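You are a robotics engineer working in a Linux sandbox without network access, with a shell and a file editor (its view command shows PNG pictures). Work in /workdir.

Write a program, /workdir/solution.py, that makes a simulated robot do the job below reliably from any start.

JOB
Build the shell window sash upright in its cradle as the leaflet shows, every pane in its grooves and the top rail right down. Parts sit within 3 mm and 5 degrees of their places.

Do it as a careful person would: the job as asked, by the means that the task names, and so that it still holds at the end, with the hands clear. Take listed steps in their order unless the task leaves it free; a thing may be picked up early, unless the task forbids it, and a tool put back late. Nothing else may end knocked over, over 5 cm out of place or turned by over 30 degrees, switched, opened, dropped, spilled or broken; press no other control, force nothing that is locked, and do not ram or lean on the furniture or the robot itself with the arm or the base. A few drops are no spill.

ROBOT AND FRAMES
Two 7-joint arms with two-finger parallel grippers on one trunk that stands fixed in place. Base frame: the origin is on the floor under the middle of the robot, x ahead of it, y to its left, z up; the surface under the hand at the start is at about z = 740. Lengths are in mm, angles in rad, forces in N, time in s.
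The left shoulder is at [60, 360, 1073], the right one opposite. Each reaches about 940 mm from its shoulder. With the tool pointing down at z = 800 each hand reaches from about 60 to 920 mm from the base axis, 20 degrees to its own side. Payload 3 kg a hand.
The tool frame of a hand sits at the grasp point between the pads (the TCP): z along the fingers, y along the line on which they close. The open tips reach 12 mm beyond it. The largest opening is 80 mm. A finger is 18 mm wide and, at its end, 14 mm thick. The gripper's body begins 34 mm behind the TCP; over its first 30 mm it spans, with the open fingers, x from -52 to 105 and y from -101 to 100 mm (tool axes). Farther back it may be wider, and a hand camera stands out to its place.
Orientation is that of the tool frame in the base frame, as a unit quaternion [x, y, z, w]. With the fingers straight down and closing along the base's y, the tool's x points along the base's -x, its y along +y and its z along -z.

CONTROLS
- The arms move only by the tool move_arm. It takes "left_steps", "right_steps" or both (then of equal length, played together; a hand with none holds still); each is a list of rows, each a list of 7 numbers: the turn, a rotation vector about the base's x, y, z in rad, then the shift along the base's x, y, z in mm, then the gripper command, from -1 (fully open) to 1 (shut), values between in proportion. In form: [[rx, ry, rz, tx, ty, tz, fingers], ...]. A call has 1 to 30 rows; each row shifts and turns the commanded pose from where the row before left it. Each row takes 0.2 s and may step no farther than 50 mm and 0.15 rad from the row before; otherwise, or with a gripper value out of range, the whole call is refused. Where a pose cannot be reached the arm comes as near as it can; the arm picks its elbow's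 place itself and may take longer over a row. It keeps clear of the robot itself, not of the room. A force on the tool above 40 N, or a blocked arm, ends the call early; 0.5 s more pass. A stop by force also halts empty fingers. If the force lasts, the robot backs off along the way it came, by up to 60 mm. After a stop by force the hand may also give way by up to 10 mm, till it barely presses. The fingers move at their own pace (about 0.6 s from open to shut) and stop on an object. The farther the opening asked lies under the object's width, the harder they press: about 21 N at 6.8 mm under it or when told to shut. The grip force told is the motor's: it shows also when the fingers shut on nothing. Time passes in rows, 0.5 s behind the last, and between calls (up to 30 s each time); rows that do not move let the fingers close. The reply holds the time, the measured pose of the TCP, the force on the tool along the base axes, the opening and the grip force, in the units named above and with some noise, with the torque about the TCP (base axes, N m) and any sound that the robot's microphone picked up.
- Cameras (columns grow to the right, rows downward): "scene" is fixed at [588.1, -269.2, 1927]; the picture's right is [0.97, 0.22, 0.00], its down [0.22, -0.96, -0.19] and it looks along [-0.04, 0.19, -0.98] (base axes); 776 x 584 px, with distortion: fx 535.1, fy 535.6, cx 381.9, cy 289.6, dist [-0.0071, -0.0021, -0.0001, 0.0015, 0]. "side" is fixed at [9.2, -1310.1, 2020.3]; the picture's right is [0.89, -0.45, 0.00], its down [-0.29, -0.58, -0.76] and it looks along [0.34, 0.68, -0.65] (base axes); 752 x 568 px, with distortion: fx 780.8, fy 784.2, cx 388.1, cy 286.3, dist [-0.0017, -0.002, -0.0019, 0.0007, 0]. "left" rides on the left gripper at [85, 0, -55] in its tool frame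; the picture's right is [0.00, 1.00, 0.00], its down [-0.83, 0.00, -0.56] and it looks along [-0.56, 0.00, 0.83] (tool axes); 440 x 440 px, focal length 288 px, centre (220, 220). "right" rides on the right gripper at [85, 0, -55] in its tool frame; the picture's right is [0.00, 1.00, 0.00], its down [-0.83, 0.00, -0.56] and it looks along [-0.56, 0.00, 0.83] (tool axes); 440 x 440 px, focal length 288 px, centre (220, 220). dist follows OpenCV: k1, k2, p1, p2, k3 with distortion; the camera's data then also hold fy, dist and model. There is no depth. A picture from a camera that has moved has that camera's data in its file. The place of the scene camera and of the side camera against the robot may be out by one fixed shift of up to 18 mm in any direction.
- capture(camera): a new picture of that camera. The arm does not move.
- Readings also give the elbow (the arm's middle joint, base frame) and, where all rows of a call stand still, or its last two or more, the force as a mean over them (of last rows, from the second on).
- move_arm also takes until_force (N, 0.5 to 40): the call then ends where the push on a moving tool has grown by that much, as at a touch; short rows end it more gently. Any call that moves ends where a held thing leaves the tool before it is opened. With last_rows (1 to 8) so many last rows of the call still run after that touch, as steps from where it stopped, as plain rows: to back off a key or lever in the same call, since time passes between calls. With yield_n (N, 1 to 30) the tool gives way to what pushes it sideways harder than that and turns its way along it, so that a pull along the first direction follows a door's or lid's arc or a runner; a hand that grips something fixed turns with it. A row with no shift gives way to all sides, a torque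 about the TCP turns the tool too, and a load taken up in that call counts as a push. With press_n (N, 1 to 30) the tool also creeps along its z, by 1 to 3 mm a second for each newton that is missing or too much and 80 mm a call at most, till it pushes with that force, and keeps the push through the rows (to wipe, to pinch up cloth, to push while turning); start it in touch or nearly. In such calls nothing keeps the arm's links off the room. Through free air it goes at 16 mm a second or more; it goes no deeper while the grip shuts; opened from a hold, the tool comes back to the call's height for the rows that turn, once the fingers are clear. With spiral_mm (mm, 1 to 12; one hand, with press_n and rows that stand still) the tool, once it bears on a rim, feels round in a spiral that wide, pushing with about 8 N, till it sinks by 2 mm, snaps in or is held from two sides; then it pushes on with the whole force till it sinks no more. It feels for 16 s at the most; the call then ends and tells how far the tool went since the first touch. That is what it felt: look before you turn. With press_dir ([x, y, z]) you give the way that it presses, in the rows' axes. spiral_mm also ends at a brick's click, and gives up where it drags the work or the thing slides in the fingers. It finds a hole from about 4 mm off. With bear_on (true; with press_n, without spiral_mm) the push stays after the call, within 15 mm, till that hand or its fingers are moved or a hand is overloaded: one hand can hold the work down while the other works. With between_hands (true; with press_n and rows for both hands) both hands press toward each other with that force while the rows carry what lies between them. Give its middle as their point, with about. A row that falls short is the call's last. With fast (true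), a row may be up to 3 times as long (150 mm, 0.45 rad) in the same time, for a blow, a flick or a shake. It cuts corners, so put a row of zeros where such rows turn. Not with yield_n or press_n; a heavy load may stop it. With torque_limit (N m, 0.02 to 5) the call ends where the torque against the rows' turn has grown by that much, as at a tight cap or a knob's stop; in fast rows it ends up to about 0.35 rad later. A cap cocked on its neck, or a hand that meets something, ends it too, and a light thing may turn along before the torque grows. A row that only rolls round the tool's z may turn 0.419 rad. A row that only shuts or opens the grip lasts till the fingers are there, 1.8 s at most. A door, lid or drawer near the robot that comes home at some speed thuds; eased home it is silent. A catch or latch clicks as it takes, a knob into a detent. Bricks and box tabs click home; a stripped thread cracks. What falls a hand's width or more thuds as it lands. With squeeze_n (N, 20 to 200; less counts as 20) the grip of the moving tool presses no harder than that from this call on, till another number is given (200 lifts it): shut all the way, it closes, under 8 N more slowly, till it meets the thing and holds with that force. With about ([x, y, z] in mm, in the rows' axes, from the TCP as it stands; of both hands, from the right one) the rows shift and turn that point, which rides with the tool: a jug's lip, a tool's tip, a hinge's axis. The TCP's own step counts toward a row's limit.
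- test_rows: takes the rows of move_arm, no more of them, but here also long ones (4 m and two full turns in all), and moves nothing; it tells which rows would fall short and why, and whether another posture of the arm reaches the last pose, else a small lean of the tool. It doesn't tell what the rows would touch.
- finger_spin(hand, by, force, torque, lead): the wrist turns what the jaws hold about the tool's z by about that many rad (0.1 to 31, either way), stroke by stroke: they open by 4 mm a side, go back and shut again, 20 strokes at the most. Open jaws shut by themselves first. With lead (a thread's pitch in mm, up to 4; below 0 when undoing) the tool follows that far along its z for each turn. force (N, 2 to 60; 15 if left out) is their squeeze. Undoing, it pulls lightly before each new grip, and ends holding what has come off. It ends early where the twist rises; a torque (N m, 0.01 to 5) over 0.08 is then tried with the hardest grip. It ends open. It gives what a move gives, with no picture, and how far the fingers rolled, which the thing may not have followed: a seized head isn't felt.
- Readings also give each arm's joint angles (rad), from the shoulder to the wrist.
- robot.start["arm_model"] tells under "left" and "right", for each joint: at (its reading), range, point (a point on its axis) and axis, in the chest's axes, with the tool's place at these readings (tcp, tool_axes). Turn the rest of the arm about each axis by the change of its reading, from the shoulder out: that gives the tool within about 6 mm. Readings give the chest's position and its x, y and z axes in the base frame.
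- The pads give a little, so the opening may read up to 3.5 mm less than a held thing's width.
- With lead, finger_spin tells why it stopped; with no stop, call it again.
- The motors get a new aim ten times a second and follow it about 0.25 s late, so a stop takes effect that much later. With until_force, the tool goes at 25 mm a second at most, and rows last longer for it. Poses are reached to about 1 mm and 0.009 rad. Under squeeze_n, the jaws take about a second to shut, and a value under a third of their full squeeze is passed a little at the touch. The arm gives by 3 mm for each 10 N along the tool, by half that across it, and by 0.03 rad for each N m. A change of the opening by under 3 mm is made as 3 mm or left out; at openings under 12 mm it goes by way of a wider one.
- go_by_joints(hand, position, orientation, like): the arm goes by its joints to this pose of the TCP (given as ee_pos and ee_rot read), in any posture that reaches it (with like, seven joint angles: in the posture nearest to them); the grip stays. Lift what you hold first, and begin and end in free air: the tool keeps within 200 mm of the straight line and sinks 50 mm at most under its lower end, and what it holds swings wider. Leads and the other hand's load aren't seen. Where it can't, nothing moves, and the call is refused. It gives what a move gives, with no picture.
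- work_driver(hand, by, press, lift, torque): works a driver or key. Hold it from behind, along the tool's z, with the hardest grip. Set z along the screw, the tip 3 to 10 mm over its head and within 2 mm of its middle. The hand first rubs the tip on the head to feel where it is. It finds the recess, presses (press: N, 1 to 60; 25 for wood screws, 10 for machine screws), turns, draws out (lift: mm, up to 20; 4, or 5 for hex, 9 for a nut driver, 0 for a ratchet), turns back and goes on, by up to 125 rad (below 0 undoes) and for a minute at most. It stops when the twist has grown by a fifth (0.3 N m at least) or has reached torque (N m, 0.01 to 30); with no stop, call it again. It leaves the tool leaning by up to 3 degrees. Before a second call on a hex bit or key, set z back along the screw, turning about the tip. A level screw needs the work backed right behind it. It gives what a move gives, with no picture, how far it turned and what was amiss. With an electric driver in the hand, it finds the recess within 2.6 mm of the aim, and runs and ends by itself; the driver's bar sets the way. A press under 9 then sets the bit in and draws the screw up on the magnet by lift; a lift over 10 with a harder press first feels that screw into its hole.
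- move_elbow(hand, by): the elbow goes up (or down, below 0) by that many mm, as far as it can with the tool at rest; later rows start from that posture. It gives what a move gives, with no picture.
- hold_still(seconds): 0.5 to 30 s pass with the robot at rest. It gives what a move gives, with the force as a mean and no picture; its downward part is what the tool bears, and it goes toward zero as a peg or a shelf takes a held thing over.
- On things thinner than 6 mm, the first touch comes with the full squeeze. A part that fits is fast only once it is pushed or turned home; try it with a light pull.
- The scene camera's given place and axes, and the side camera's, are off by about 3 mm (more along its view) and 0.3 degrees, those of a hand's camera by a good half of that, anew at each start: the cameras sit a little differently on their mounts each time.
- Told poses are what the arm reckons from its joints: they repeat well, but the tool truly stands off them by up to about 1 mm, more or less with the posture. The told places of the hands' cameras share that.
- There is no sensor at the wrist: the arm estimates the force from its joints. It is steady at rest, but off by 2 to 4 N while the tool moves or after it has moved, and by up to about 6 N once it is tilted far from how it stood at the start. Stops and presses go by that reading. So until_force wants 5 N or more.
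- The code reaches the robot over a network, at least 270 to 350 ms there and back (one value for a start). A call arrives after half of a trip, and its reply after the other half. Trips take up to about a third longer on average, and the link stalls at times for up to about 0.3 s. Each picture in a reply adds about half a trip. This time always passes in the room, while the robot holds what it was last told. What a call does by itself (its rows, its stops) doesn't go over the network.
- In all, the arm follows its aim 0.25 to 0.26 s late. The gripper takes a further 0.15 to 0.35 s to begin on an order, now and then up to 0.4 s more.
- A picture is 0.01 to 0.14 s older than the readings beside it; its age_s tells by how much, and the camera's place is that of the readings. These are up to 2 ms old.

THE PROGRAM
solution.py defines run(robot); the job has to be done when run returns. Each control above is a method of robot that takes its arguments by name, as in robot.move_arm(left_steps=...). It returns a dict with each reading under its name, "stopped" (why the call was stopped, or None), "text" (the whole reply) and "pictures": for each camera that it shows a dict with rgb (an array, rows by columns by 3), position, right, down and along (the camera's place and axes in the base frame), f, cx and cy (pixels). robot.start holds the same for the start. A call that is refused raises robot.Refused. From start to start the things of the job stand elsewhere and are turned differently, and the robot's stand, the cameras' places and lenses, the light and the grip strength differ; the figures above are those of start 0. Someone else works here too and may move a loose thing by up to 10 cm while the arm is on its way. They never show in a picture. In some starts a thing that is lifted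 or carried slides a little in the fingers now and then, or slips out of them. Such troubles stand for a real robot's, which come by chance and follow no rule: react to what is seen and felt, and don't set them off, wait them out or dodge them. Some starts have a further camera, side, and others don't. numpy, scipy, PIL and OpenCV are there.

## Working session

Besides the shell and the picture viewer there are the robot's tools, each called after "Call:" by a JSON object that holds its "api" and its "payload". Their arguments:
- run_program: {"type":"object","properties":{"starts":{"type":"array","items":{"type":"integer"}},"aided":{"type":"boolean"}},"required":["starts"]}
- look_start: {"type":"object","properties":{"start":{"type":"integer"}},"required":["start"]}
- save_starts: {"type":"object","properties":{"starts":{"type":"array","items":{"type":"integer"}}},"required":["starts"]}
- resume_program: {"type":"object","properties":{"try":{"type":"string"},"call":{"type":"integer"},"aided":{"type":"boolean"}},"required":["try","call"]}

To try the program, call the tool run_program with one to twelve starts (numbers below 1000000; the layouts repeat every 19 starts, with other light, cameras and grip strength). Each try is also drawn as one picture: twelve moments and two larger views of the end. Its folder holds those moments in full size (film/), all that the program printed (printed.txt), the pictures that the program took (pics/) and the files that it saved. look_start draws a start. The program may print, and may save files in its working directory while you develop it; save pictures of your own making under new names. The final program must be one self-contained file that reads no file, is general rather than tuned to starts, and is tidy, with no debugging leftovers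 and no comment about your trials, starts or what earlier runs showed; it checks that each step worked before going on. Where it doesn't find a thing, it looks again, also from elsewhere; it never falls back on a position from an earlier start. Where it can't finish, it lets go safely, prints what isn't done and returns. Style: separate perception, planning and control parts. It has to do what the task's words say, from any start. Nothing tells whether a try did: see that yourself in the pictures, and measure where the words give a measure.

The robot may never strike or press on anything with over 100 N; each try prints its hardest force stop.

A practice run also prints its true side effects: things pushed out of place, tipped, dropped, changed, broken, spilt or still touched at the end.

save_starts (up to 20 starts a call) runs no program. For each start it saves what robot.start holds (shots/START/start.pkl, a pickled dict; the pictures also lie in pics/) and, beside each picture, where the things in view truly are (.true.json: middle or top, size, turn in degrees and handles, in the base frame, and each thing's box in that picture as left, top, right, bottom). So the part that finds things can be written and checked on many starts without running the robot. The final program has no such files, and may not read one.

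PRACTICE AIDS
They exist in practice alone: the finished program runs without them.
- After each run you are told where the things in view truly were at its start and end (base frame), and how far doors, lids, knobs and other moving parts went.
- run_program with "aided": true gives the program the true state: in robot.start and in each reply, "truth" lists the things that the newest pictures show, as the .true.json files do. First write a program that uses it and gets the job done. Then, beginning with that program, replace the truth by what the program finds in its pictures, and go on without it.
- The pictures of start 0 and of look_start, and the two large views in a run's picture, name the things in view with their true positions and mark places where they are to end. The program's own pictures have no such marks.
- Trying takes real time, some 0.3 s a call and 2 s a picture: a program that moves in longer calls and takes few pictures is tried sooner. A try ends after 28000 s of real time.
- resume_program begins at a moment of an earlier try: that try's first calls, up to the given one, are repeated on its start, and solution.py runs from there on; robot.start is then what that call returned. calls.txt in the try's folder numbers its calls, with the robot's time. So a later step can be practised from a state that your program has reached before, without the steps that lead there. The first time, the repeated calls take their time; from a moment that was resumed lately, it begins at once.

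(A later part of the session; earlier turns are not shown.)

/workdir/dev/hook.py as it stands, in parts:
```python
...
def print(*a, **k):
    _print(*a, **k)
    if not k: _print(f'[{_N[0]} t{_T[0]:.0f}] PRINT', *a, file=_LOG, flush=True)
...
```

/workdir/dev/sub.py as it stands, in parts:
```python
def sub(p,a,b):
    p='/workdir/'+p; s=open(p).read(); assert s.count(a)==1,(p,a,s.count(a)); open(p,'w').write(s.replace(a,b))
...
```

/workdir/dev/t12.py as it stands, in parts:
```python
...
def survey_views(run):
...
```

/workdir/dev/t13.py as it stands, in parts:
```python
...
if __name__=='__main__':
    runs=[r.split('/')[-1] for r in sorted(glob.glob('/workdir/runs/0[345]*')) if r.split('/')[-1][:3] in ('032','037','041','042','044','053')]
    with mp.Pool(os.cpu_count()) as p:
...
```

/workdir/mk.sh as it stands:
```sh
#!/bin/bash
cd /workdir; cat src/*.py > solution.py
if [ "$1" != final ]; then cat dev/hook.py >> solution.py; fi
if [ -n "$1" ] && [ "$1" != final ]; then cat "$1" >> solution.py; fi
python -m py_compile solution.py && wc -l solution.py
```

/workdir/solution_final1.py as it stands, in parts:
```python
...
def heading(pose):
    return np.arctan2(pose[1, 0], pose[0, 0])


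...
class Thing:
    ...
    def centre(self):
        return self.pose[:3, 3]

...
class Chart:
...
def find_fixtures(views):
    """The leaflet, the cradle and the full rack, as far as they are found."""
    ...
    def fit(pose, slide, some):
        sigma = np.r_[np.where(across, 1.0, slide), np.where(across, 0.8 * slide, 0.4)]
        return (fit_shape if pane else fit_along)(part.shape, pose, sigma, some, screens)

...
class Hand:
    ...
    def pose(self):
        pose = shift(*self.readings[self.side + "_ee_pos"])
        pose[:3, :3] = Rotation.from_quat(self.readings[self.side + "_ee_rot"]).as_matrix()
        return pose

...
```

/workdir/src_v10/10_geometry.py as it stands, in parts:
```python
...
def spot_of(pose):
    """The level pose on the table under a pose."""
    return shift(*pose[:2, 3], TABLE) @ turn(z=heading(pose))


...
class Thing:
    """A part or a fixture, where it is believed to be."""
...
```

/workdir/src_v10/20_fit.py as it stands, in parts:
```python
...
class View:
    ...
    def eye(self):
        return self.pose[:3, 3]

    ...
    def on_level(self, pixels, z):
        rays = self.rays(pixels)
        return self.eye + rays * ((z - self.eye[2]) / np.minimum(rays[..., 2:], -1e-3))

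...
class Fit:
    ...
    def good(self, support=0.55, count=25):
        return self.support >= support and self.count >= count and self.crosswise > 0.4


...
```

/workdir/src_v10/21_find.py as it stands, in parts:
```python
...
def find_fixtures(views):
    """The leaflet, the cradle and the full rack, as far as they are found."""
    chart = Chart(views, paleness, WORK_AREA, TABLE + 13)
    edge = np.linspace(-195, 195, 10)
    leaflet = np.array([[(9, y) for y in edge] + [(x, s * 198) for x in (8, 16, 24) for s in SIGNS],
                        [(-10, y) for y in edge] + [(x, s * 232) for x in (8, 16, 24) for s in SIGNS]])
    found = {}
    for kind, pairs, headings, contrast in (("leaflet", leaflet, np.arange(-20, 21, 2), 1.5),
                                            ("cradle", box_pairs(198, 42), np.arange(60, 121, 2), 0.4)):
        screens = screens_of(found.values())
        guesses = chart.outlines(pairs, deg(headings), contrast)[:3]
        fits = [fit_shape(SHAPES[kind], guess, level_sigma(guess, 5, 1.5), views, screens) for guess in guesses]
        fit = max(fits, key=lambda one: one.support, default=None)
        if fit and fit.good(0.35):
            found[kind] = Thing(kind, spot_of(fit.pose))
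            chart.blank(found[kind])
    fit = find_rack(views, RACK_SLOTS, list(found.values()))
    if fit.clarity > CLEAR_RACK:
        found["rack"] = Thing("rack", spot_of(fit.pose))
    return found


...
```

```bash
cd /workdir; cat src/20_fit.py; cat src/10_geometry.py
```

```text
# =============================================================================
# Perception: pictures and the fitting of shapes to their edges
# =============================================================================

CAMERA_IN_TOOL = shift(85, 0, -55) @ turn(y=-np.arctan2(0.5607, 0.828)) @ turn(z=np.pi / 2)


class View:
    """A picture, the pose of its camera, and what stands in front of the lens.  Edges that are also in its
    backdrop, a picture from the same spot with the thing in question moved, don't count."""

    def __init__(self, picture, mount=np.eye(4), opening=None):
        told = np.eye(4)
        told[:3] = np.column_stack([picture[key] for key in ("right", "down", "along", "position")])
        told[:3, :3] = Rotation.from_matrix(told[:3, :3]).as_matrix()
        self.pose = told @ mount
        self.tool = told @ inverse(CAMERA_IN_TOOL)
        self.focal = np.array([picture["f"], picture.get("fy", picture["f"])])
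        self.centre = np.array([picture["cx"], picture["cy"]]) - 0.5
        self.rgb = picture["rgb"].astype(np.float32)
        self.smooth, self.backdrop = cv2.GaussianBlur(self.rgb, (0, 0), 0.6), None
        self.size = np.array(self.rgb.shape[1::-1])
        self.screens = [] if opening is None else [(fingers_shape(round(opening)), self.tool)]

    @property
    def eye(self):
        return self.pose[:3, 3]

    def move(self, correction):
        """Corrects the camera's pose, and with it that of the hand that bears it."""
        self.screens = [(shape, correction @ pose if pose is self.tool else pose) for shape, pose in self.screens]
        self.pose, self.tool = correction @ self.pose, correction @ self.tool

    def project(self, points):
        local = apply(inverse(self.pose), points)
        return local[..., :2] / np.maximum(local[..., 2:], 1.0) * self.focal + self.centre

    def rays(self, pixels):
        flat = (np.asarray(pixels, float) - self.centre) / self.focal
        return np.concatenate([flat, np.ones_like(flat[..., :1])], -1) @ self.pose[:3, :3].T

    def on_level(self, pixels, z):
        rays = self.rays(pixels)
        return self.eye + rays * ((z - self.eye[2]) / np.minimum(rays[..., 2:], -1e-3))

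    def sees(self, points, screens=(), border=3):
        """Which points are in the picture and behind none of the (shape, pose) screens."""
        pixels = self.project(points)
        seen = ((pixels > border) & (pixels < self.size - 1 - border)).all(1)
        seen &= (points - self.eye) @ self.pose[:3, 2] > 10
        for shape, pose in list(screens) + self.screens:
            if seen.any():
                back = inverse(pose)
                seen[seen] = ~shape.hides(apply(back, self.eye), apply(back, points[seen]))
        return seen

    def clear(self, screens=()):
        """An image that is 0 on the screens and along the border, and rises to 1 off them."""
        mask = np.ones(self.rgb.shape[:2], np.uint8)
        for shape, pose in list(screens) + self.screens:
            for solid in shape.solids:
                solid = apply(pose, solid)
                if ((solid - self.eye) @ self.pose[:3, 2]).max() > 10:
                    outline = np.clip(self.project(solid), -20000, 20000).astype(np.int32)
                    cv2.fillConvexPoly(mask, cv2.convexHull(outline), 0)
        mask[[0, -1]] = mask[:, [0, -1]] = 0
        return np.clip((cv2.distanceTransform(mask, cv2.DIST_L2, 3) - 3) / 20, 0, 1)

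    def sample(self, image, pixels):
        pixels = pixels.astype(np.float32)
        return cv2.remap(image, pixels[..., 0], pixels[..., 1], cv2.INTER_LINEAR, borderMode=cv2.BORDER_REPLICATE)


class Probes:
    """Short scans across the edges that a shape at a pose should show in a view."""

    STEP = 0.5

    def __init__(self, shape, pose, view, screens, reach):
        points = apply(pose, shape.points)
        keep = np.flatnonzero(view.sees(points, [(shape, pose)] + list(screens)))
        pixels = view.project(points[keep])
        along = view.project(points[keep] + 0.2 * shape.tangents[keep] @ pose[:3, :3].T) - pixels
        along /= norm(along, axis=1, keepdims=True) + 1e-9
        normals = along[:, ::-1] * (1, -1)
        chosen = self.uncrowded(pixels, normals)
        self.local, self.pixels, self.normals = shape.points[keep][chosen], pixels[chosen], normals[chosen]
        self.count = len(chosen)
        self.offsets = np.arange(-reach, reach + 0.01, self.STEP)
        self.slopes = np.zeros((self.count, 6))
        self.strength = np.zeros((self.count, len(self.offsets)), np.float32)
        if self.count:
            for axis, size in enumerate((0.1, 0.1, 0.1, 0.001, 0.001, 0.001)):
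                moved = view.project(apply(pose @ twist(np.eye(6)[axis] * size), self.local))
                self.slopes[:, axis] = ((moved - self.pixels) * self.normals).sum(1) / size
            self.strength = self.scan(view, view.smooth, along[chosen])
            if view.backdrop is not None:
                behind = cv2.dilate(self.scan(view, view.backdrop, along[chosen]), np.ones((1, 5), np.uint8))
                self.strength *= self.strength > 1.3 * behind

    @staticmethod
    def uncrowded(pixels, normals):
        """Spread out probes that have no second edge running close beside them."""
        if not len(pixels):
            return np.zeros(0, int)
        first, second = cKDTree(pixels).query_pairs(3.0, output_type="ndarray").T
        gap = np.abs(((pixels[first] - pixels[second]) * normals[first]).sum(1))
        close = (gap > 0.8) & (gap < 2.2) & (np.abs((normals[first] * normals[second]).sum(1)) > 0.9)
        free = np.setdiff1d(np.arange(len(pixels)), np.r_[first[close], second[close]])
        return free[np.unique((pixels[free] / 2.5).astype(int), axis=0, return_index=True)[1]]

    def scan(self, view, image, along):
        """The relative change of colour across the edge, at each offset."""
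        steps = np.arange(-2, len(self.offsets) + 2) * self.STEP + self.offsets[0]
        line = self.pixels[:, None] + steps[:, None] * self.normals[:, None]
        colour = sum(view.sample(image, line + side * along[:, None]) for side in (-1.2, 0, 1.2)) / 3
        change = norm(colour[:, 3:-1] - colour[:, 1:-3], axis=2)
        return change / (0.25 * cv2.blur(colour.mean(2), (9, 1))[:, 2:-2] + 25)


class Fit:
    """Where a shape was found, and how well the pictures bear that out.

    count      the number of probes
    support    the share of them that lie on an edge
    crosswise  the same for the edges that run across the shape's length
    clarity    the support with faint edges counting less
    """

    def __init__(self, pose, count=0, support=0.0, crosswise=0.0, clarity=0.0):
        self.pose, self.count, self.support, self.crosswise, self.clarity = pose, count, support, crosswise, clarity

    @property
    def merit(self):
        return self.support * self.count ** 0.3

    def good(self, support=0.55, count=25):
        return self.support >= support and self.count >= count and self.crosswise > 0.4


def edge_peaks(strength):
    """Edge candidates along the scans: their weights and their sub-step offsets."""
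    left, middle, right = strength[:, :-2], strength[:, 1:-1], strength[:, 2:]
    nearby = cv2.dilate(strength, np.ones((1, 11), np.uint8))[:, 1:-1]
    peak = (middle > left) & (middle >= right) & (middle > 0.055) & (middle > 0.4 * nearby)
    weight = np.where(peak, middle / (middle + 0.12), 0).astype(np.float32)
    fraction = np.where(peak, 0.5 * (left - right) / np.minimum(left - 2 * middle + right, -1e-6), 0)
    return np.pad(weight, ((0, 0), (1, 1))), np.pad(fraction, ((0, 0), (1, 1)))


def best_shift(slopes, weight, sigma):
    """Searches, coarse to fine, for the change of pose that puts most probes on edges."""
    rng = np.random.default_rng(0)
    some = rng.permutation(len(slopes))[:400]
    slopes, weight = slopes[some], weight[some]
    middle, rows = weight.shape[1] // 2, np.arange(len(some))
    pixel = 1 / (np.sqrt((slopes ** 2).mean(0)) + 1e-6)
    tries = np.vstack([np.zeros(6), rng.normal(size=(3000, 6)) * sigma * 1.3])
    for blur in (2.5, 1.6, 1.0, 0.7):
        taps = np.exp(-0.5 * (np.arange(-12, 13) * Probes.STEP / blur) ** 2)
        padded = np.pad(weight, ((0, 0), (12, 12)))
        field = np.max([tap * padded[:, k:k + weight.shape[1]] for k, tap in enumerate(taps)], axis=0)
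        index = np.clip(np.rint(tries @ slopes.T / Probes.STEP).astype(int) + middle, 0, 2 * middle)
        score = field[rows, index].mean(1) - 0.002 * ((tries / (sigma + 1e-9)) ** 2).sum(1)
        best = tries[np.argsort(-score)[:60]]
        jitter = rng.normal(size=(1200, 6)) * np.minimum(0.5 * sigma, 0.5 * blur * pixel)
        tries = np.vstack([best, np.repeat(best, 20, axis=0) + jitter])
    return best[0]


def match_edges(probes):
    """The offset of the nearest edge at each probe, and its weight (0 for none)."""
    weight, fraction = edge_peaks(np.vstack([p.strength for p in probes]))
    offsets = probes[0].offsets
    pick = (weight * np.exp(-0.5 * (offsets / 1.3) ** 2)).argmax(1)
    rows = np.arange(len(pick))
    return offsets[pick] + fraction[rows, pick] * Probes.STEP, weight[rows, pick]


def fit_shape(shape, guess, sigma, views, screens=(), search=True):
    """Fits a shape to edges.  sigma: how far off the guess may be, in its own axes (mm, degrees)."""
    sigma = np.r_[sigma[:3], deg(sigma[3:])].astype(float)

    def probe(pose, reach):
        return [Probes(shape, pose, view, screens, reach) for view in views]

    pose = guess
    probes = probe(pose, 3)
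    if sum(p.count for p in probes) < 8:
        return Fit(guess)
    if search:
        swing = np.sqrt(((np.vstack([p.slopes for p in probes]) * sigma) ** 2).sum(1))
        probes = probe(pose, int(np.clip(3 * np.percentile(swing, 90), 4, 45)))
        weight = edge_peaks(np.vstack([p.strength for p in probes]))[0]
        pose = pose @ twist(best_shift(np.vstack([p.slopes for p in probes]), weight, sigma))
    prior = np.diag(1 / (sigma + 1e-6) ** 2)
    for scale in (1.2, 0.8, 0.6, 0.5, 0.5):
        probes = probe(pose, 4)
        slopes = np.vstack([p.slopes for p in probes])
        if len(slopes) < 8:
            return Fit(guess)
        miss, weight = match_edges(probes)
        trust = 0.5 * weight / (1 + (miss / scale) ** 2) ** 2
        normal = slopes.T @ (slopes * trust[:, None]) + prior
        pose = pose @ twist(np.linalg.solve(normal, slopes.T @ (trust * miss) - prior @ difference(guess, pose)))
    miss, lengthwise = np.where(weight > 0, np.abs(miss), np.inf), np.abs(slopes[:, 0])
    across = (miss < np.maximum(0.9, 1.5 * lengthwise))[lengthwise > 0.3 * norm(slopes[:, :3], axis=1)]
    on_edge = miss < 0.9
    return Fit(pose, len(miss), on_edge.mean(), (across.sum() + 2) / (len(across) + 3), np.mean(on_edge * weight ** 2))


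def fit_along(shape, guess, sigma, views, screens):
    """Fits a wooden part.  Its long edges match wherever it is slid along itself, so in doubt that is tried."""
    fit = fit_shape(shape, guess, sigma, views, screens)
    if fit.support > 0.5 and fit.crosswise < 0.75:
        slid = [fit_shape(shape, fit.pose @ shift(x), np.r_[3, np.minimum(sigma[1:], 1)], views, screens)
                for by in np.arange(8, 0.5 * shape.high[0], 8) for x in (by, -by)]
        best = max(slid, key=lambda one: one.support + 0.3 * one.crosswise)
        if best.support > fit.support + 0.03 and best.crosswise > max(fit.crosswise + 0.15, 0.7):
            return best
    return fit

# =============================================================================
# Geometry
# =============================================================================

TABLE = 740.0
SIGNS = (-1, 1)
deg = np.radians
norm = np.linalg.norm


def shift(x=0.0, y=0.0, z=0.0):
    pose = np.eye(4)
    pose[:3, 3] = x, y, z
    return pose


def turn(x=0.0, y=0.0, z=0.0):
    """The pose that turns by this rotation vector."""
    pose = np.eye(4)
    pose[:3, :3] = cv2.Rodrigues(np.array([x, y, z], float))[0]
    return pose


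def twist(six):
    return shift(*six[:3]) @ turn(*six[3:])


def inverse(pose):
    back = np.eye(4)
    back[:3, :3] = pose[:3, :3].T
    back[:3, 3] = -pose[:3, :3].T @ pose[:3, 3]
    return back


def apply(pose, points):
    return np.asarray(points, float) @ pose[:3, :3].T + pose[:3, 3]


def rotvec(matrix):
    return cv2.Rodrigues(np.ascontiguousarray(matrix[:3, :3]))[0].ravel()


def difference(pose, other):
    """Shift and turn from one pose to the other, in the first one's axes."""
    step = inverse(pose) @ other
    return np.r_[step[:3, 3], rotvec(step)]


def heading(pose):
    return np.arctan2(pose[1, 0], pose[0, 0])


def wrap(angle):
    return (angle + np.pi) % (2 * np.pi) - np.pi


def roll_of(pose):
    return np.arctan2(pose[2, 1], pose[2, 2])


def spot_of(pose):
    """The level pose on the table under a pose."""
    return shift(*pose[:2, 3], TABLE) @ turn(z=heading(pose))


def moved_to(pose, x=None, y=None, z=None):
    pose = pose.copy()
    pose[:3, 3] = [old if new is None else new for old, new in zip(pose[:3, 3], (x, y, z))]
    return pose


def raised(pose, by):
    return shift(z=by) @ pose


DOWN = np.diag([-1.0, 1.0, -1.0, 1.0])
HALF_TURN = turn(z=np.pi)


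def corners(xs, ys, zs):
    return np.array(list(itertools.product(xs, ys, zs)), float)


def box(x, y, z):
    return corners((-x, x), (-y, y), (-z, z))


def column(radius, zs):
    return [(radius * np.cos(a), radius * np.sin(a), z) for a in (np.arange(8) + 0.5) * np.pi / 4 for z in zs]


def chain(points):
    return list(zip(points[:-1], points[1:]))


def ring(points):
    return chain(list(points) + [points[0]])


def rectangle(xs, ys, z):
    return ring([(xs[0], ys[0], z), (xs[1], ys[0], z), (xs[1], ys[1], z), (xs[0], ys[1], z)])


def mirrored(things, axes):
    """The point lists together with their mirror images along the named axes."""
    things = [np.array(thing, float) for thing in things]
    for name in axes:
        flip = np.array([-1.0 if name == axis else 1.0 for axis in "xyz"])
        things += [thing * flip for thing in things]
    return things


def box_edges(xs, ys, zs):
    posts = [((x, y, zs[0]), (x, y, zs[1])) for x in xs for y in ys]
    return rectangle(xs, ys, zs[0]) + rectangle(xs, ys, zs[1]) + posts


class Shape:
    """A thing as convex solids (its bulk) and line segments (its visible edges)."""

    def __init__(self, solids, edges=(), spacing=1.2):
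        self.solids = [np.array(solid, float) for solid in solids]
        self.planes = [np.unique(ConvexHull(solid).equations.round(6), axis=0) for solid in self.solids]
        self.corners = np.vstack(self.solids)
        self.low, self.high = self.corners.min(0), self.corners.max(0)
        points, tangents = [np.zeros((0, 3))], [np.zeros((0, 3))]
        for start, end in np.array(edges, float):
            length = norm(end - start)
            count = max(1, int(length / spacing))
            points.append(start + np.outer((np.arange(count) + 0.5) / count, end - start))
            tangents.append(np.tile((end - start) / length, (count, 1)))
        self.points, self.tangents = np.vstack(points), np.vstack(tangents)

    @classmethod
    def joined(cls, members):
        """One shape made of several (shape, pose)."""
        whole = cls([apply(pose, solid) for shape, pose in members for solid in shape.solids])
        whole.points = np.vstack([apply(pose, shape.points) for shape, pose in members])
        whole.tangents = np.vstack([shape.tangents @ pose[:3, :3].T for shape, pose in members])
        return whole

    def skin(self):
        """Points spread over the surface, finer on a small thing than on a large one."""
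        spacing = np.clip(np.sort(self.high - self.low)[1] / 20, 4.0, 12.0)
        points = []
        for solid in self.solids:
            for a, b, c in solid[ConvexHull(solid).simplices]:
                for u in np.linspace(0, 1, int(max(norm(b - a), norm(c - a)) / spacing * 1.5) + 2):
                    count = int(u * norm(c - b) / spacing * 1.5) + 2
                    points.append(np.linspace(a + u * (b - a), a + u * (c - a), count))
        points = np.vstack([self.corners] + points)
        return points[np.unique(np.floor(points / spacing), axis=0, return_index=True)[1]]

    def laid(self, floor, roll):
        """The shape's pose when it is rolled about its x and set on a floor frame."""
        return floor @ shift(z=-apply(turn(x=roll), self.corners)[:, 2].min()) @ turn(x=roll)

    def apart(self, pose, other):
        """How far its corners shift, along any axis, from one pose to the other."""
        return np.abs(apply(pose, self.corners) - apply(other, self.corners)).max()

    def distance(self, points):
        """About how far points, given in the shape's frame, lie outside it."""
        return np.min([(p[:, :3] @ points.T + p[:, 3:]).max(0) for p in self.planes], axis=0)

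    def hides(self, eye, points):
        """Which of the points lie behind the shape as seen from the eye."""
        hidden = np.zeros(len(points), bool)
        rays = points - eye
        for planes in self.planes:
            height = planes[:, :3] @ eye + planes[:, 3] + 0.08
            slope = rays @ planes[:, :3].T
            slope[np.abs(slope) < 1e-9] = 1e-9
            meet = -height / slope
            enter = np.where(slope < 0, meet, 0).max(1)
            leave = np.where(slope > 0, meet, 1).min(1)
            hidden |= np.maximum(enter, 0) < np.minimum(leave, 1)
        return hidden


# A wooden part's frame: x along it, y across its grooves, z out of a grooved face.
RAIL_HALF = (176.0, 13.0, 14.0)
UPRIGHT_HALF = 93.5
SHOULDER = 66.4
PANE_HALF = 33.0
SLOTS = (-157.0, -76.0, 0.0, 76.0, 157.0)


def rail_shape(mullion=76.0, stile=157.0, short=4.7, long=9.7, across=6.1, mouth=2.55):
    x, y, z = RAIL_HALF
    stops = [short, mullion - short, mullion + short, stile - long, stile + long, x]
    edges = [((0, y, z), (x, y, z)), ((x, y, 0), (x, y, z)), ((x, mouth, z), (x, y, z))]
    edges += [((a, mouth, z), (b, mouth, z)) for a, b in zip(stops[::2], stops[1::2])]
    edges += [((a, across, z), (b, across, z)) for a, b in zip([0] + stops[1:-1:2], stops[::2])]
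    edges += [((a, mouth, z), (a, across, z)) for a in stops[:-1]]
    return Shape([box(x, y, z)], mirrored(edges, "xyz"), 1.5)


def upright_shape(y, z, tenon_z, grooves, tenon_y=6.05, taper=6.0, lead=2.4, groove=1.6, flare=3.7):
    neck, tip_y, tip_z = UPRIGHT_HALF - taper, tenon_y - lead, tenon_z - lead
    edges = chain([(0, y, z), (SHOULDER, y, z), (SHOULDER, y, 0)])
    edges += chain([(SHOULDER, tenon_y, tenon_z), (neck, tenon_y, tenon_z), (UPRIGHT_HALF, tip_y, tip_z)])
    edges += chain([(UPRIGHT_HALF, 0, tip_z), (UPRIGHT_HALF, tip_y, tip_z), (UPRIGHT_HALF, tip_y, 0)])
    grooved = chain([(0, groove, z), (SHOULDER - 7, groove, z), (SHOULDER, flare, z), (SHOULDER, y, z)])
    plain = [((SHOULDER, 0, -z), (SHOULDER, y, -z))]
    faces = mirrored(grooved, "xyz") if grooves == 2 else mirrored(grooved + plain, "xy")
    core = np.vstack([box(neck, tenon_y, tenon_z), box(UPRIGHT_HALF, tip_y, tip_z)])
    return Shape([box(SHOULDER, y, z), core], mirrored(edges, "xyz") + faces)


def bar_shape(x=29.7, y=10.0, z=7.0, mouth=2.6):
    edges = chain([(0, y, z), (x, y, z), (x, y, 0)]) + chain([(0, mouth, z), (x, mouth, z), (x, y, z)])
    return Shape([box(x, y, z), box(32.6, 1.0, 3.5)], mirrored(edges, "xyz"), 0.9)


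def pane_shape(half, y=0.0, clip=1.6):
    """A pane's frame: x and z along its edges, y out of its face.  Only from close by does it show two outlines."""
    outline = np.array([(0, y, half), (half - clip, y, half), (half, y, half - clip), (half, y, 0)])
    return Shape([np.vstack(mirrored([outline + (0, 0.05, 0)], "xyz"))], mirrored(chain(outline), "xyz" if y else "xz"))


def cradle_shape(x=198.5, y=42.5, floor=15.0, top=35.0, stop=176.6, cheek=115.4, gap=13.3, outer=30.0, lead=3.0):
    """The cradle's frame: on the table under its middle, x along it."""
    edges = chain([(0, y, floor), (x, y, floor), (x, 0, floor)]) + chain([(0, y, 0), (x, y, 0), (x, 0, 0)])
    edges += [((x, y, 0), (x, y, floor))]
    edges += chain([(x, 0, top), (x, outer, top), (stop + lead, outer, top), (stop + lead, 0, top)])
    edges += rectangle((cheek, stop), (gap + lead, outer), top)
    edges += chain([(x, outer, top), (x, outer, floor), (cheek, outer, floor), (cheek, outer, top)])
    edges += chain([(cheek, outer, floor), (cheek, gap, floor), (cheek, gap, top - 5), (stop, gap, top - 5)])
    cheeks = np.vstack([corners((cheek, stop), (gap, outer), (floor, top - 5)),
                        corners((cheek, stop), (gap + lead, outer), (top,))])
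    ends = np.vstack([corners((stop, x), (-outer, outer), (floor, top - 5)),
                      corners((stop + lead, x), (-outer, outer), (top,))])
    solids = [corners((-x, x), (-y, y), (0, floor))] + mirrored([cheeks], "xy") + mirrored([ends], "x")
    return Shape(solids, mirrored(edges, "xy"), 1.5)


def rack_shape(x=91.0, y=106.5, top=22.3):
    """The rack's frame: on the table under its middle, x along its slots."""
    spans = (-x, x), (-y, y), (0, top)
    return Shape([corners(*spans)], box_edges(*spans), 2.0)


def leaflet_shape(y=210.0, foot=195.0, lean=149.0, low=9.0, top=268.0):
    """The leaflet's frame: on the table under the middle of its lower edge, x away from the robot."""
    board = [(0, -y, low), (0, y, low), (lean, y, top), (lean, -y, top)]
    solids = [np.vstack([board, np.add(board, (4, 0, -2))]), corners((0, foot), (-y, y), (0, 4))]
    return Shape(solids, ring(board), 4.0)


SHAPES = {
    "rail": rail_shape(),
    "stile": upright_shape(13.0, 13.0, 9.7, grooves=1),
    "mullion": upright_shape(10.0, 8.0, 4.7, grooves=2),
    "bar": bar_shape(),
    "pane": pane_shape(PANE_HALF + 0.3),
    "cradle": cradle_shape(),
    "rack": rack_shape(),
    "leaflet": leaflet_shape(),
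    "margin": Shape([corners((-900, -600), (-380, 330), (0, 50))]),
}
TABLE_END = Shape([box(0.01, 0.01, 0.01)], [((-110, 0, 0), (110, 0, 0))], 3.0)
PANE_CLOSE_UP = pane_shape(PANE_HALF - 0.2, 0.6)
PANE_IN_GLARE = pane_shape(PANE_HALF + 1.3)  # a bright thing looks larger than it is
RACK_SLOTS = [shift(x, y, 6.0 + PANE_HALF) for x in (-44, 44) for y in (-84, -28, 28, 84)]


class Thing:
    """A part or a fixture, where it is believed to be."""

    def __init__(self, kind, pose):
        self.kind, self.shape, self.pose = kind, SHAPES[kind], pose

    @property
    def centre(self):
        return self.pose[:3, 3]

    @property
    def top(self):
        return apply(self.pose, self.shape.corners)[:, 2].max()

    @property
    def floor(self):
        """The frame that a lying part rests on: under its middle, x along it, y level."""
        frame = moved_to(spot_of(self.pose) @ turn(y=-np.arcsin(self.pose[2, 0])), *self.centre)
        return frame @ shift(z=apply(inverse(frame) @ self.pose, self.shape.corners)[:, 2].min())

    @property
    def flat(self):
        """The nearest pose in which the part lies flat on the table."""
        return self.shape.laid(spot_of(self.pose), np.round(roll_of(self.pose) / deg(90)) * deg(90))

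    @property
    def lies_flat(self):
        return self.shape.apart(self.pose, self.flat) < 2.5

    @property
    def on_its_side(self):
        return abs(self.flat[2, 2]) < 0.5

    @property
    def racked(self):
        """Whether it is a pane that stands upright, as it only does in a slot."""
        return self.kind == "pane" and abs(self.pose[2, 1]) < 0.1

    @property
    def fallen(self):
        return self.kind == "pane" and not self.racked

    @property
    def perched(self):
        """Whether it is a pane that lies level on top of something."""
        return self.kind == "pane" and abs(self.pose[2, 1]) > 0.997 and self.centre[2] > TABLE + 10


def facing_out(pane):
    """A fallen pane's pose with its z toward the edge to take it by: the highest, or else the leftmost."""
    return max((pane @ turn(y=deg(by)) for by in (0, 90, 180, 270)), key=lambda pose: pose[2, 2] + 0.3 * pose[1, 2])


def screens_of(things, but=None):
    return [(thing.shape, thing.pose) for thing in things if thing is not but]


def finger_solids(opening):
    """Both fingers in the tool frame, a little oversized."""
    inner = opening / 2
    tip = np.vstack([corners((-9.5, 9.5), (inner, inner + 14), (-5.5, 10)),
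                     corners((-7.5, 7.5), (inner, inner + 14), (12.2,))])
    stem = np.vstack([corners((-10, 10), (inner + 6, inner + 14), (-5,)),
                      corners((-11, 11), (inner + 12, inner + 27), (-16, -36))])
    root = corners((-11, 11), (inner, inner + 27), (-21, -36))
    return mirrored([tip, stem, root], "y")


@functools.lru_cache(maxsize=None)
def fingers_shape(opening):
    return Shape(finger_solids(opening))


@functools.lru_cache(maxsize=None)
def hand_shape(opening):
    """The gripper with its fingers, its camera and the wrist behind it, in the tool frame."""
    body = np.vstack([corners((-22, 22), (-101, 101), (-34,)), corners((-33, 33), (-103, 103), (-90, -100))])
    plug = corners((-53, -27), (-17, 17), (-76, -37))
    camera = [(x, y, z) for x, z in ((73, -61), (97, -45), (113, -66), (88, -81)) for y in (-15, 15)]
    bracket = [(x, y, z) for x, z in ((85, -64), (90, -78), (30, -97), (30, -84)) for y in (-12, 12)]
    flange = corners((-35, 35), (-92, 102), (-100, -152))
    return Shape(finger_solids(opening) + [body, plug, camera, bracket, flange, column(54, (-100, -292))])
```

```bash
cd /workdir/dev; cat t12.py; cat > e.py <<'EOF'
from sub import *
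sub('src/21_find.py',"""        fit = max(fits, key=lambda one: one.support, default=None)
        if fit and fit.good(0.35):
            found[kind] = Thing(kind, spot_of(fit.pose))
""","""        fit = max((one for one in fits if one.good(0.35)), key=lambda one: one.clarity * one.count ** 0.3, default=None)
        if fit:
            found[kind] = Thing(kind, spot_of(fit.pose))
""")
sub('src/10_geometry.py',"SLOTS = (-157.0, -76.0, 0.0, 76.0, 157.0)\n","")
sub('src/20_fit.py',"""    def on_level(self, pixels, z):
        rays = self.rays(pixels)
        return self.eye + rays * ((z - self.eye[2]) / np.minimum(rays[..., 2:], -1e-3))

""","")
EOF
python e.py; cd ..; grep -n '\.rays(\|SLOTS' src/*.py; ./mk.sh final; ls runs | tail -15; ls runs/$(ls runs | tail -1)
```

```text
from util import *
import time
from PIL import Image
S=load_src(); globals().update(S); np.set_printoptions(precision=1,suppress=True)
def picture(f):
    p=json.load(open(f[:-4]+'.json')); p['rgb']=np.array(Image.open(f).convert('RGB')); return p
def survey_views(run):
    fs=sorted(glob.glob(f'/workdir/runs/{run}/pics/*.png'))
    starts={s:[f for f in fs if f.endswith(f'000_{s}.png')] for s in SIDES}
    fs=[f for f in fs if not f.split('/')[-1].startswith('000')][:6]
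    mounts={}
    for s in SIDES:
        f=(starts[s] or [x for x in fs if s in x])[0]
        mounts[s]=camera_mount(picture(f),80.)
    return fs,[View(picture(f),mounts['left' if 'left' in f else 'right'],80.) for f in fs]
if __name__=='__main__':
    fs,views=survey_views('053_start158'); print([f.split('/')[-1] for f in fs])
    fx=find_fixtures(views)
    for k,t in fx.items(): print(k,t.centre,np.degrees(heading(t.pose)))
    cv2.imwrite('/workdir/v/l158.png',np.vstack([np.hstack([overlay(S,v,[(t.shape,t.pose) for t in fx.values()],1) for v in views[k:k+3]]) for k in (0,3)]))
src/10_geometry.py:266:RACK_SLOTS = [shift(x, y, 6.0 + PANE_HALF) for x in (-44, 44) for y in (-84, -28, 28, 84)]
src/21_find.py:137:    fit = find_rack(views, RACK_SLOTS, list(found.values()))
src/41_eyes.py:41:                panes = [Thing("pane", fixtures["rack"].pose @ slot) for slot in RACK_SLOTS]
2443 solution.py
050_start143
051_start143
052_start136
053_start147
053_start148
053_start149
053_start150
053_start151
053_start152
053_start153
053_start154
053_start155
053_start156
053_start157
053_start158
calls.txt
film
film.png
pics
printed.txt
solution.py
```

```bash
cd /workdir/dev; cat > e.py <<'EOF'
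from sub import *
sub('src/20_fit.py',"""    def rays(self, pixels):
        flat = (np.asarray(pixels, float) - self.centre) / self.focal
        return np.concatenate([flat, np.ones_like(flat[..., :1])], -1) @ self.pose[:3, :3].T

""","")
EOF
grep -n 'rays' ../src/*.py | grep -v '20_fit' ; python e.py; cat > t14.py <<'EOF'
from t12 import *
import multiprocessing as mp, os
cv2.setNumThreads(1)
def one(run):
    try:
        fs,views=survey_views(run)
        fx=find_fixtures(views)
        return run,{k:(round(t.centre[0]),round(t.centre[1]),round(np.degrees(heading(t.pose)))) for k,t in fx.items()}
    except Exception as e: return run,repr(e)
if __name__=='__main__':
    runs=[r.split('/')[-1] for r in sorted(glob.glob('/workdir/runs/0[345]*')) if r.split('/')[-1][:3] in ('032','037','041','042','044','053')]
    runs.sort(key=lambda r:int(r.split('start')[1])%19)
    with mp.Pool(os.cpu_count()) as p:
        for run,out in p.imap(one,runs): print(run,int(run.split('start')[1])%19,out,flush=True)
EOF
time timeout 280 python t14.py
```

```text
../src/10_geometry.py:171:        rays = points - eye
../src/10_geometry.py:174:            slope = rays @ planes[:, :3].T
../src/21_find.py:61:            rays, pixels = self.points - view.eye, view.project(self.points)
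../src/21_find.py:62:            trust = view.sample(view.clear(screens), pixels) * (rays @ view.pose[:3, 2] > 20)
../src/21_find.py:63:            trust *= (rays[..., 2] / norm(rays, axis=2)) ** 6 * (view.focal[0] / rays[..., 2]) ** 4
032_start95 0 {'leaflet': (831, 27, 2), 'cradle': (585, -1, 90), 'rack': (511, 350, -73)}
041_start114 0 {'leaflet': (828, 28, 2), 'cradle': (582, 0, 90), 'rack': (507, 351, -73)}
042_start133 0 {'leaflet': (830, 27, 2), 'cradle': (584, 1, 90), 'rack': (508, 351, -73)}
053_start152 0 {'leaflet': (826, 27, 2), 'cradle': (581, -1, 90), 'rack': (509, 351, -73)}
032_start96 1 {'leaflet': (873, 23, 2), 'cradle': (631, 50, 90), 'rack': (580, 416, -77)}
041_start115 1 {'leaflet': (876, 24, 2), 'cradle': (633, 52, 90), 'rack': (584, 419, -77)}
042_start134 1 {'leaflet': (874, 25, 2), 'cradle': (634, 51, 90), 'rack': (585, 419, -77)}
053_start153 1 {'leaflet': (876, 22, 2), 'cradle': (633, 51, 90), 'rack': (583, 417, -77)}
032_start97 2 {'leaflet': (831, -41, 1), 'cradle': (582, -1, 90), 'rack': (670, 345, -69)}
041_start116 2 {'leaflet': (830, -44, 2), 'cradle': (583, 0, 90), 'rack': (670, 347, -69)}
044_start135 2 {'leaflet': (831, -42, 2), 'cradle': (583, 1, 90), 'rack': (666, 344, -69)}
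053_start154 2 {'leaflet': (830, -43, 2), 'cradle': (583, 0, 90), 'rack': (669, 348, -69)}
032_start98 3 {'leaflet': (822, 57, -3), 'cradle': (583, 51, 90), 'rack': (587, 387, -84)}
041_start117 3 {'leaflet': (822, 57, -3), 'cradle': (583, 50, 90), 'rack': (587, 386, -85)}
044_start136 3 {'leaflet': (819, 59, -3), 'cradle': (583, 51, 90), 'rack': (584, 388, -84)}
053_start155 3 {'leaflet': (821, 56, -3), 'cradle': (583, 50, 90), 'rack': (587, 386, -85)}
037_start99 4 {'leaflet': (877, 11, -1), 'cradle': (633, 0, 90), 'rack': (622, 307, -86)}
041_start118 4 {'leaflet': (877, 11, -1), 'cradle': (632, -1, 90), 'rack': (623, 308, -86)}
044_start137 4 {'leaflet': (880, 11, -1), 'cradle': (634, 1, 90), 'rack': (621, 308, -86)}
053_start156 4 {'leaflet': (880, 11, -1), 'cradle': (634, 1, 90), 'rack': (624, 308, -86)}
037_start100 5 {'leaflet': (807, -124, 0), 'cradle': (583, -150, 90), 'rack': (540, 209, 58)}
041_start119 5 {'leaflet': (807, -124, 0), 'cradle': (583, -151, 90), 'rack': (542, 208, 58)}
044_start138 5 {'leaflet': (808, -121, 0), 'cradle': (583, -149, 90), 'rack': (541, 208, 58)}
053_start157 5 {'leaflet': (808, -124, 0), 'cradle': (583, -151, 90), 'rack': (541, 208, 58)}
037_start101 6 {'leaflet': (823, -126, 0), 'cradle': (584, -100, 90), 'rack': (521, 268, 67)}
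041_start120 6 {'leaflet': (823, -126, 0), 'cradle': (583, -101, 90), 'rack': (524, 267, 67)}
044_start139 6 {'leaflet': (830, -126, 0), 'cradle': (582, -101, 90), 'rack': (521, 267, 67)}
053_start158 6 {'leaflet': (821, -128, 0), 'cradle': (582, -101, 90), 'rack': (522, 266, 67)}
037_start102 7 {'leaflet': (876, -124, -1), 'cradle': (633, -100, 90), 'rack': (609, 272, 60)}
041_start121 7 {'leaflet': (877, -124, -1), 'cradle': (633, -101, 90), 'rack': (612, 272, 60)}
044_start140 7 {'leaflet': (876, -123, -1), 'cradle': (633, -99, 90), 'rack': (608, 274, 60)}
037_start103 8 {'leaflet': (828, -81, 0), 'cradle': (582, -101, 90), 'rack': (469, 251, 78)}
041_start122 8 {'leaflet': (829, -83, 0), 'cradle': (583, -100, 90), 'rack': (468, 252, 78)}
044_start141 8 {'leaflet': (828, -81, 0), 'cradle': (583, -100, 90), 'rack': (470, 251, 79)}
037_start104 9 {'leaflet': (874, 72, 1), 'cradle': (633, 48, 90), 'rack': (565, 418, 79)}
042_start123 9 {'leaflet': (872, 73, 0), 'cradle': (632, 50, 90), 'rack': (565, 419, 79)}
044_start142 9 {'leaflet': (874, 72, 1), 'cradle': (635, 50, 90), 'rack': (567, 418, 79)}
037_start105 10 {'leaflet': (869, -103, 0), 'cradle': (634, -101, 90), 'rack': (745, 266, -90)}
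042_start124 10 {'leaflet': (869, -102, 0), 'cradle': (634, -101, 90), 'rack': (745, 265, -90)}
044_start143 10 {'leaflet': (867, -102, 0), 'cradle': (632, -100, 90), 'rack': (744, 267, -90)}
032_start87 11 {'leaflet': (824, 18, 3), 'cradle': (583, -51, 90), 'rack': (608, 293, 86)}
037_start106 11 {'leaflet': (826, 18, 3), 'cradle': (584, -49, 90), 'rack': (607, 295, 87)}
042_start125 11 {'leaflet': (832, 16, 3), 'cradle': (584, -51, 90), 'rack': (608, 293, 87)}
044_start144 11 {'leaflet': (825, 19, 2), 'cradle': (584, -50, 90), 'rack': (609, 294, 87)}
032_start88 12 {'leaflet': (866, 41, 1), 'cradle': (634, 51, 90), 'rack': (740, 412, -63)}
037_start107 12 {'leaflet': (867, 40, 0), 'cradle': (633, 50, 90), 'rack': (740, 414, -63)}
042_start126 12 {'leaflet': (866, 41, 0), 'cradle': (634, 50, 90), 'rack': (742, 413, -63)}
044_start145 12 {'leaflet': (867, 41, 0), 'cradle': (634, 50, 90), 'rack': (742, 412, -63)}
032_start89 13 {'leaflet': (815, 82, -3), 'cradle': (583, 50, 90), 'rack': (571, 431, -66)}
037_start108 13 {'leaflet': (816, 81, -3), 'cradle': (583, 50, 90), 'rack': (574, 429, -66)}
real	4m40.020s
user	0m0.652s
sys	0m0.065s
```

View /workdir/v/ends053.png

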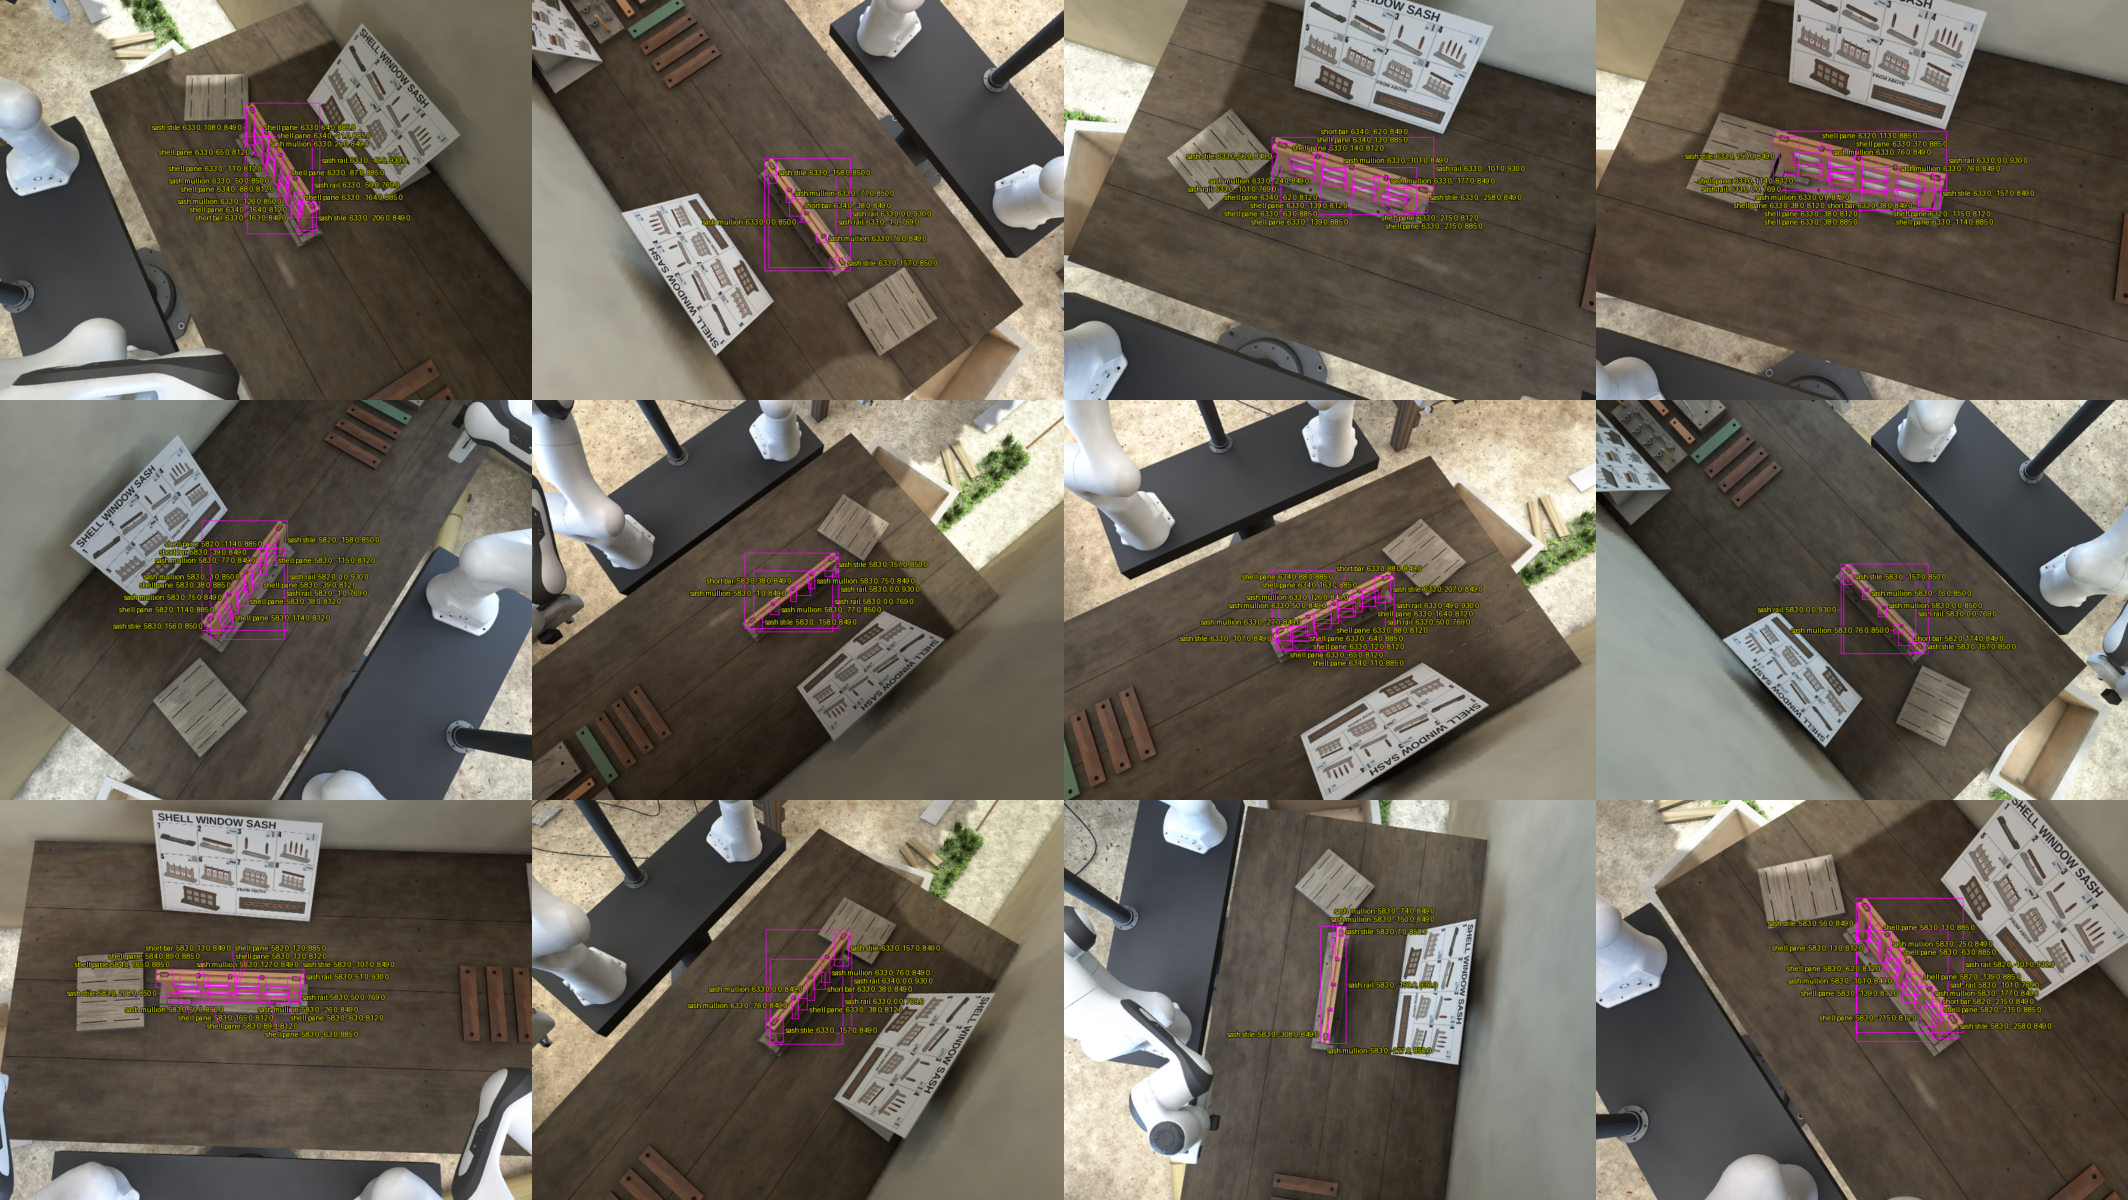

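```bash
cd /workdir; pkill -f t14.py; ./mk.sh final; grep -n '_log\|pickle\|open(\|truth' solution.py; awk 'length>120' solution.py | wc -l; python -m pyflakes solution.py 2>&1 | head; diff solution_final1.py solution.py; cp solution.py solution_final2.py
```

```text
2439 solution.py
0
python3.13: No module named pyflakes
208d207
< SLOTS = (-157.0, -76.0, 0.0, 76.0, 157.0)
411,418d409
<     def rays(self, pixels):
<         flat = (np.asarray(pixels, float) - self.centre) / self.focal
<         return np.concatenate([flat, np.ones_like(flat[..., :1])], -1) @ self.pose[:3, :3].T
< 
<     def on_level(self, pixels, z):
<         rays = self.rays(pixels)
<         return self.eye + rays * ((z - self.eye[2]) / np.minimum(rays[..., 2:], -1e-3))
< 
727,728c718,719
<         fit = max(fits, key=lambda one: one.support, default=None)
<         if fit and fit.good(0.35):
---
>         fit = max((one for one in fits if one.good(0.35)), key=lambda one: one.clarity * one.count ** 0.3, default=None)
>         if fit:
```

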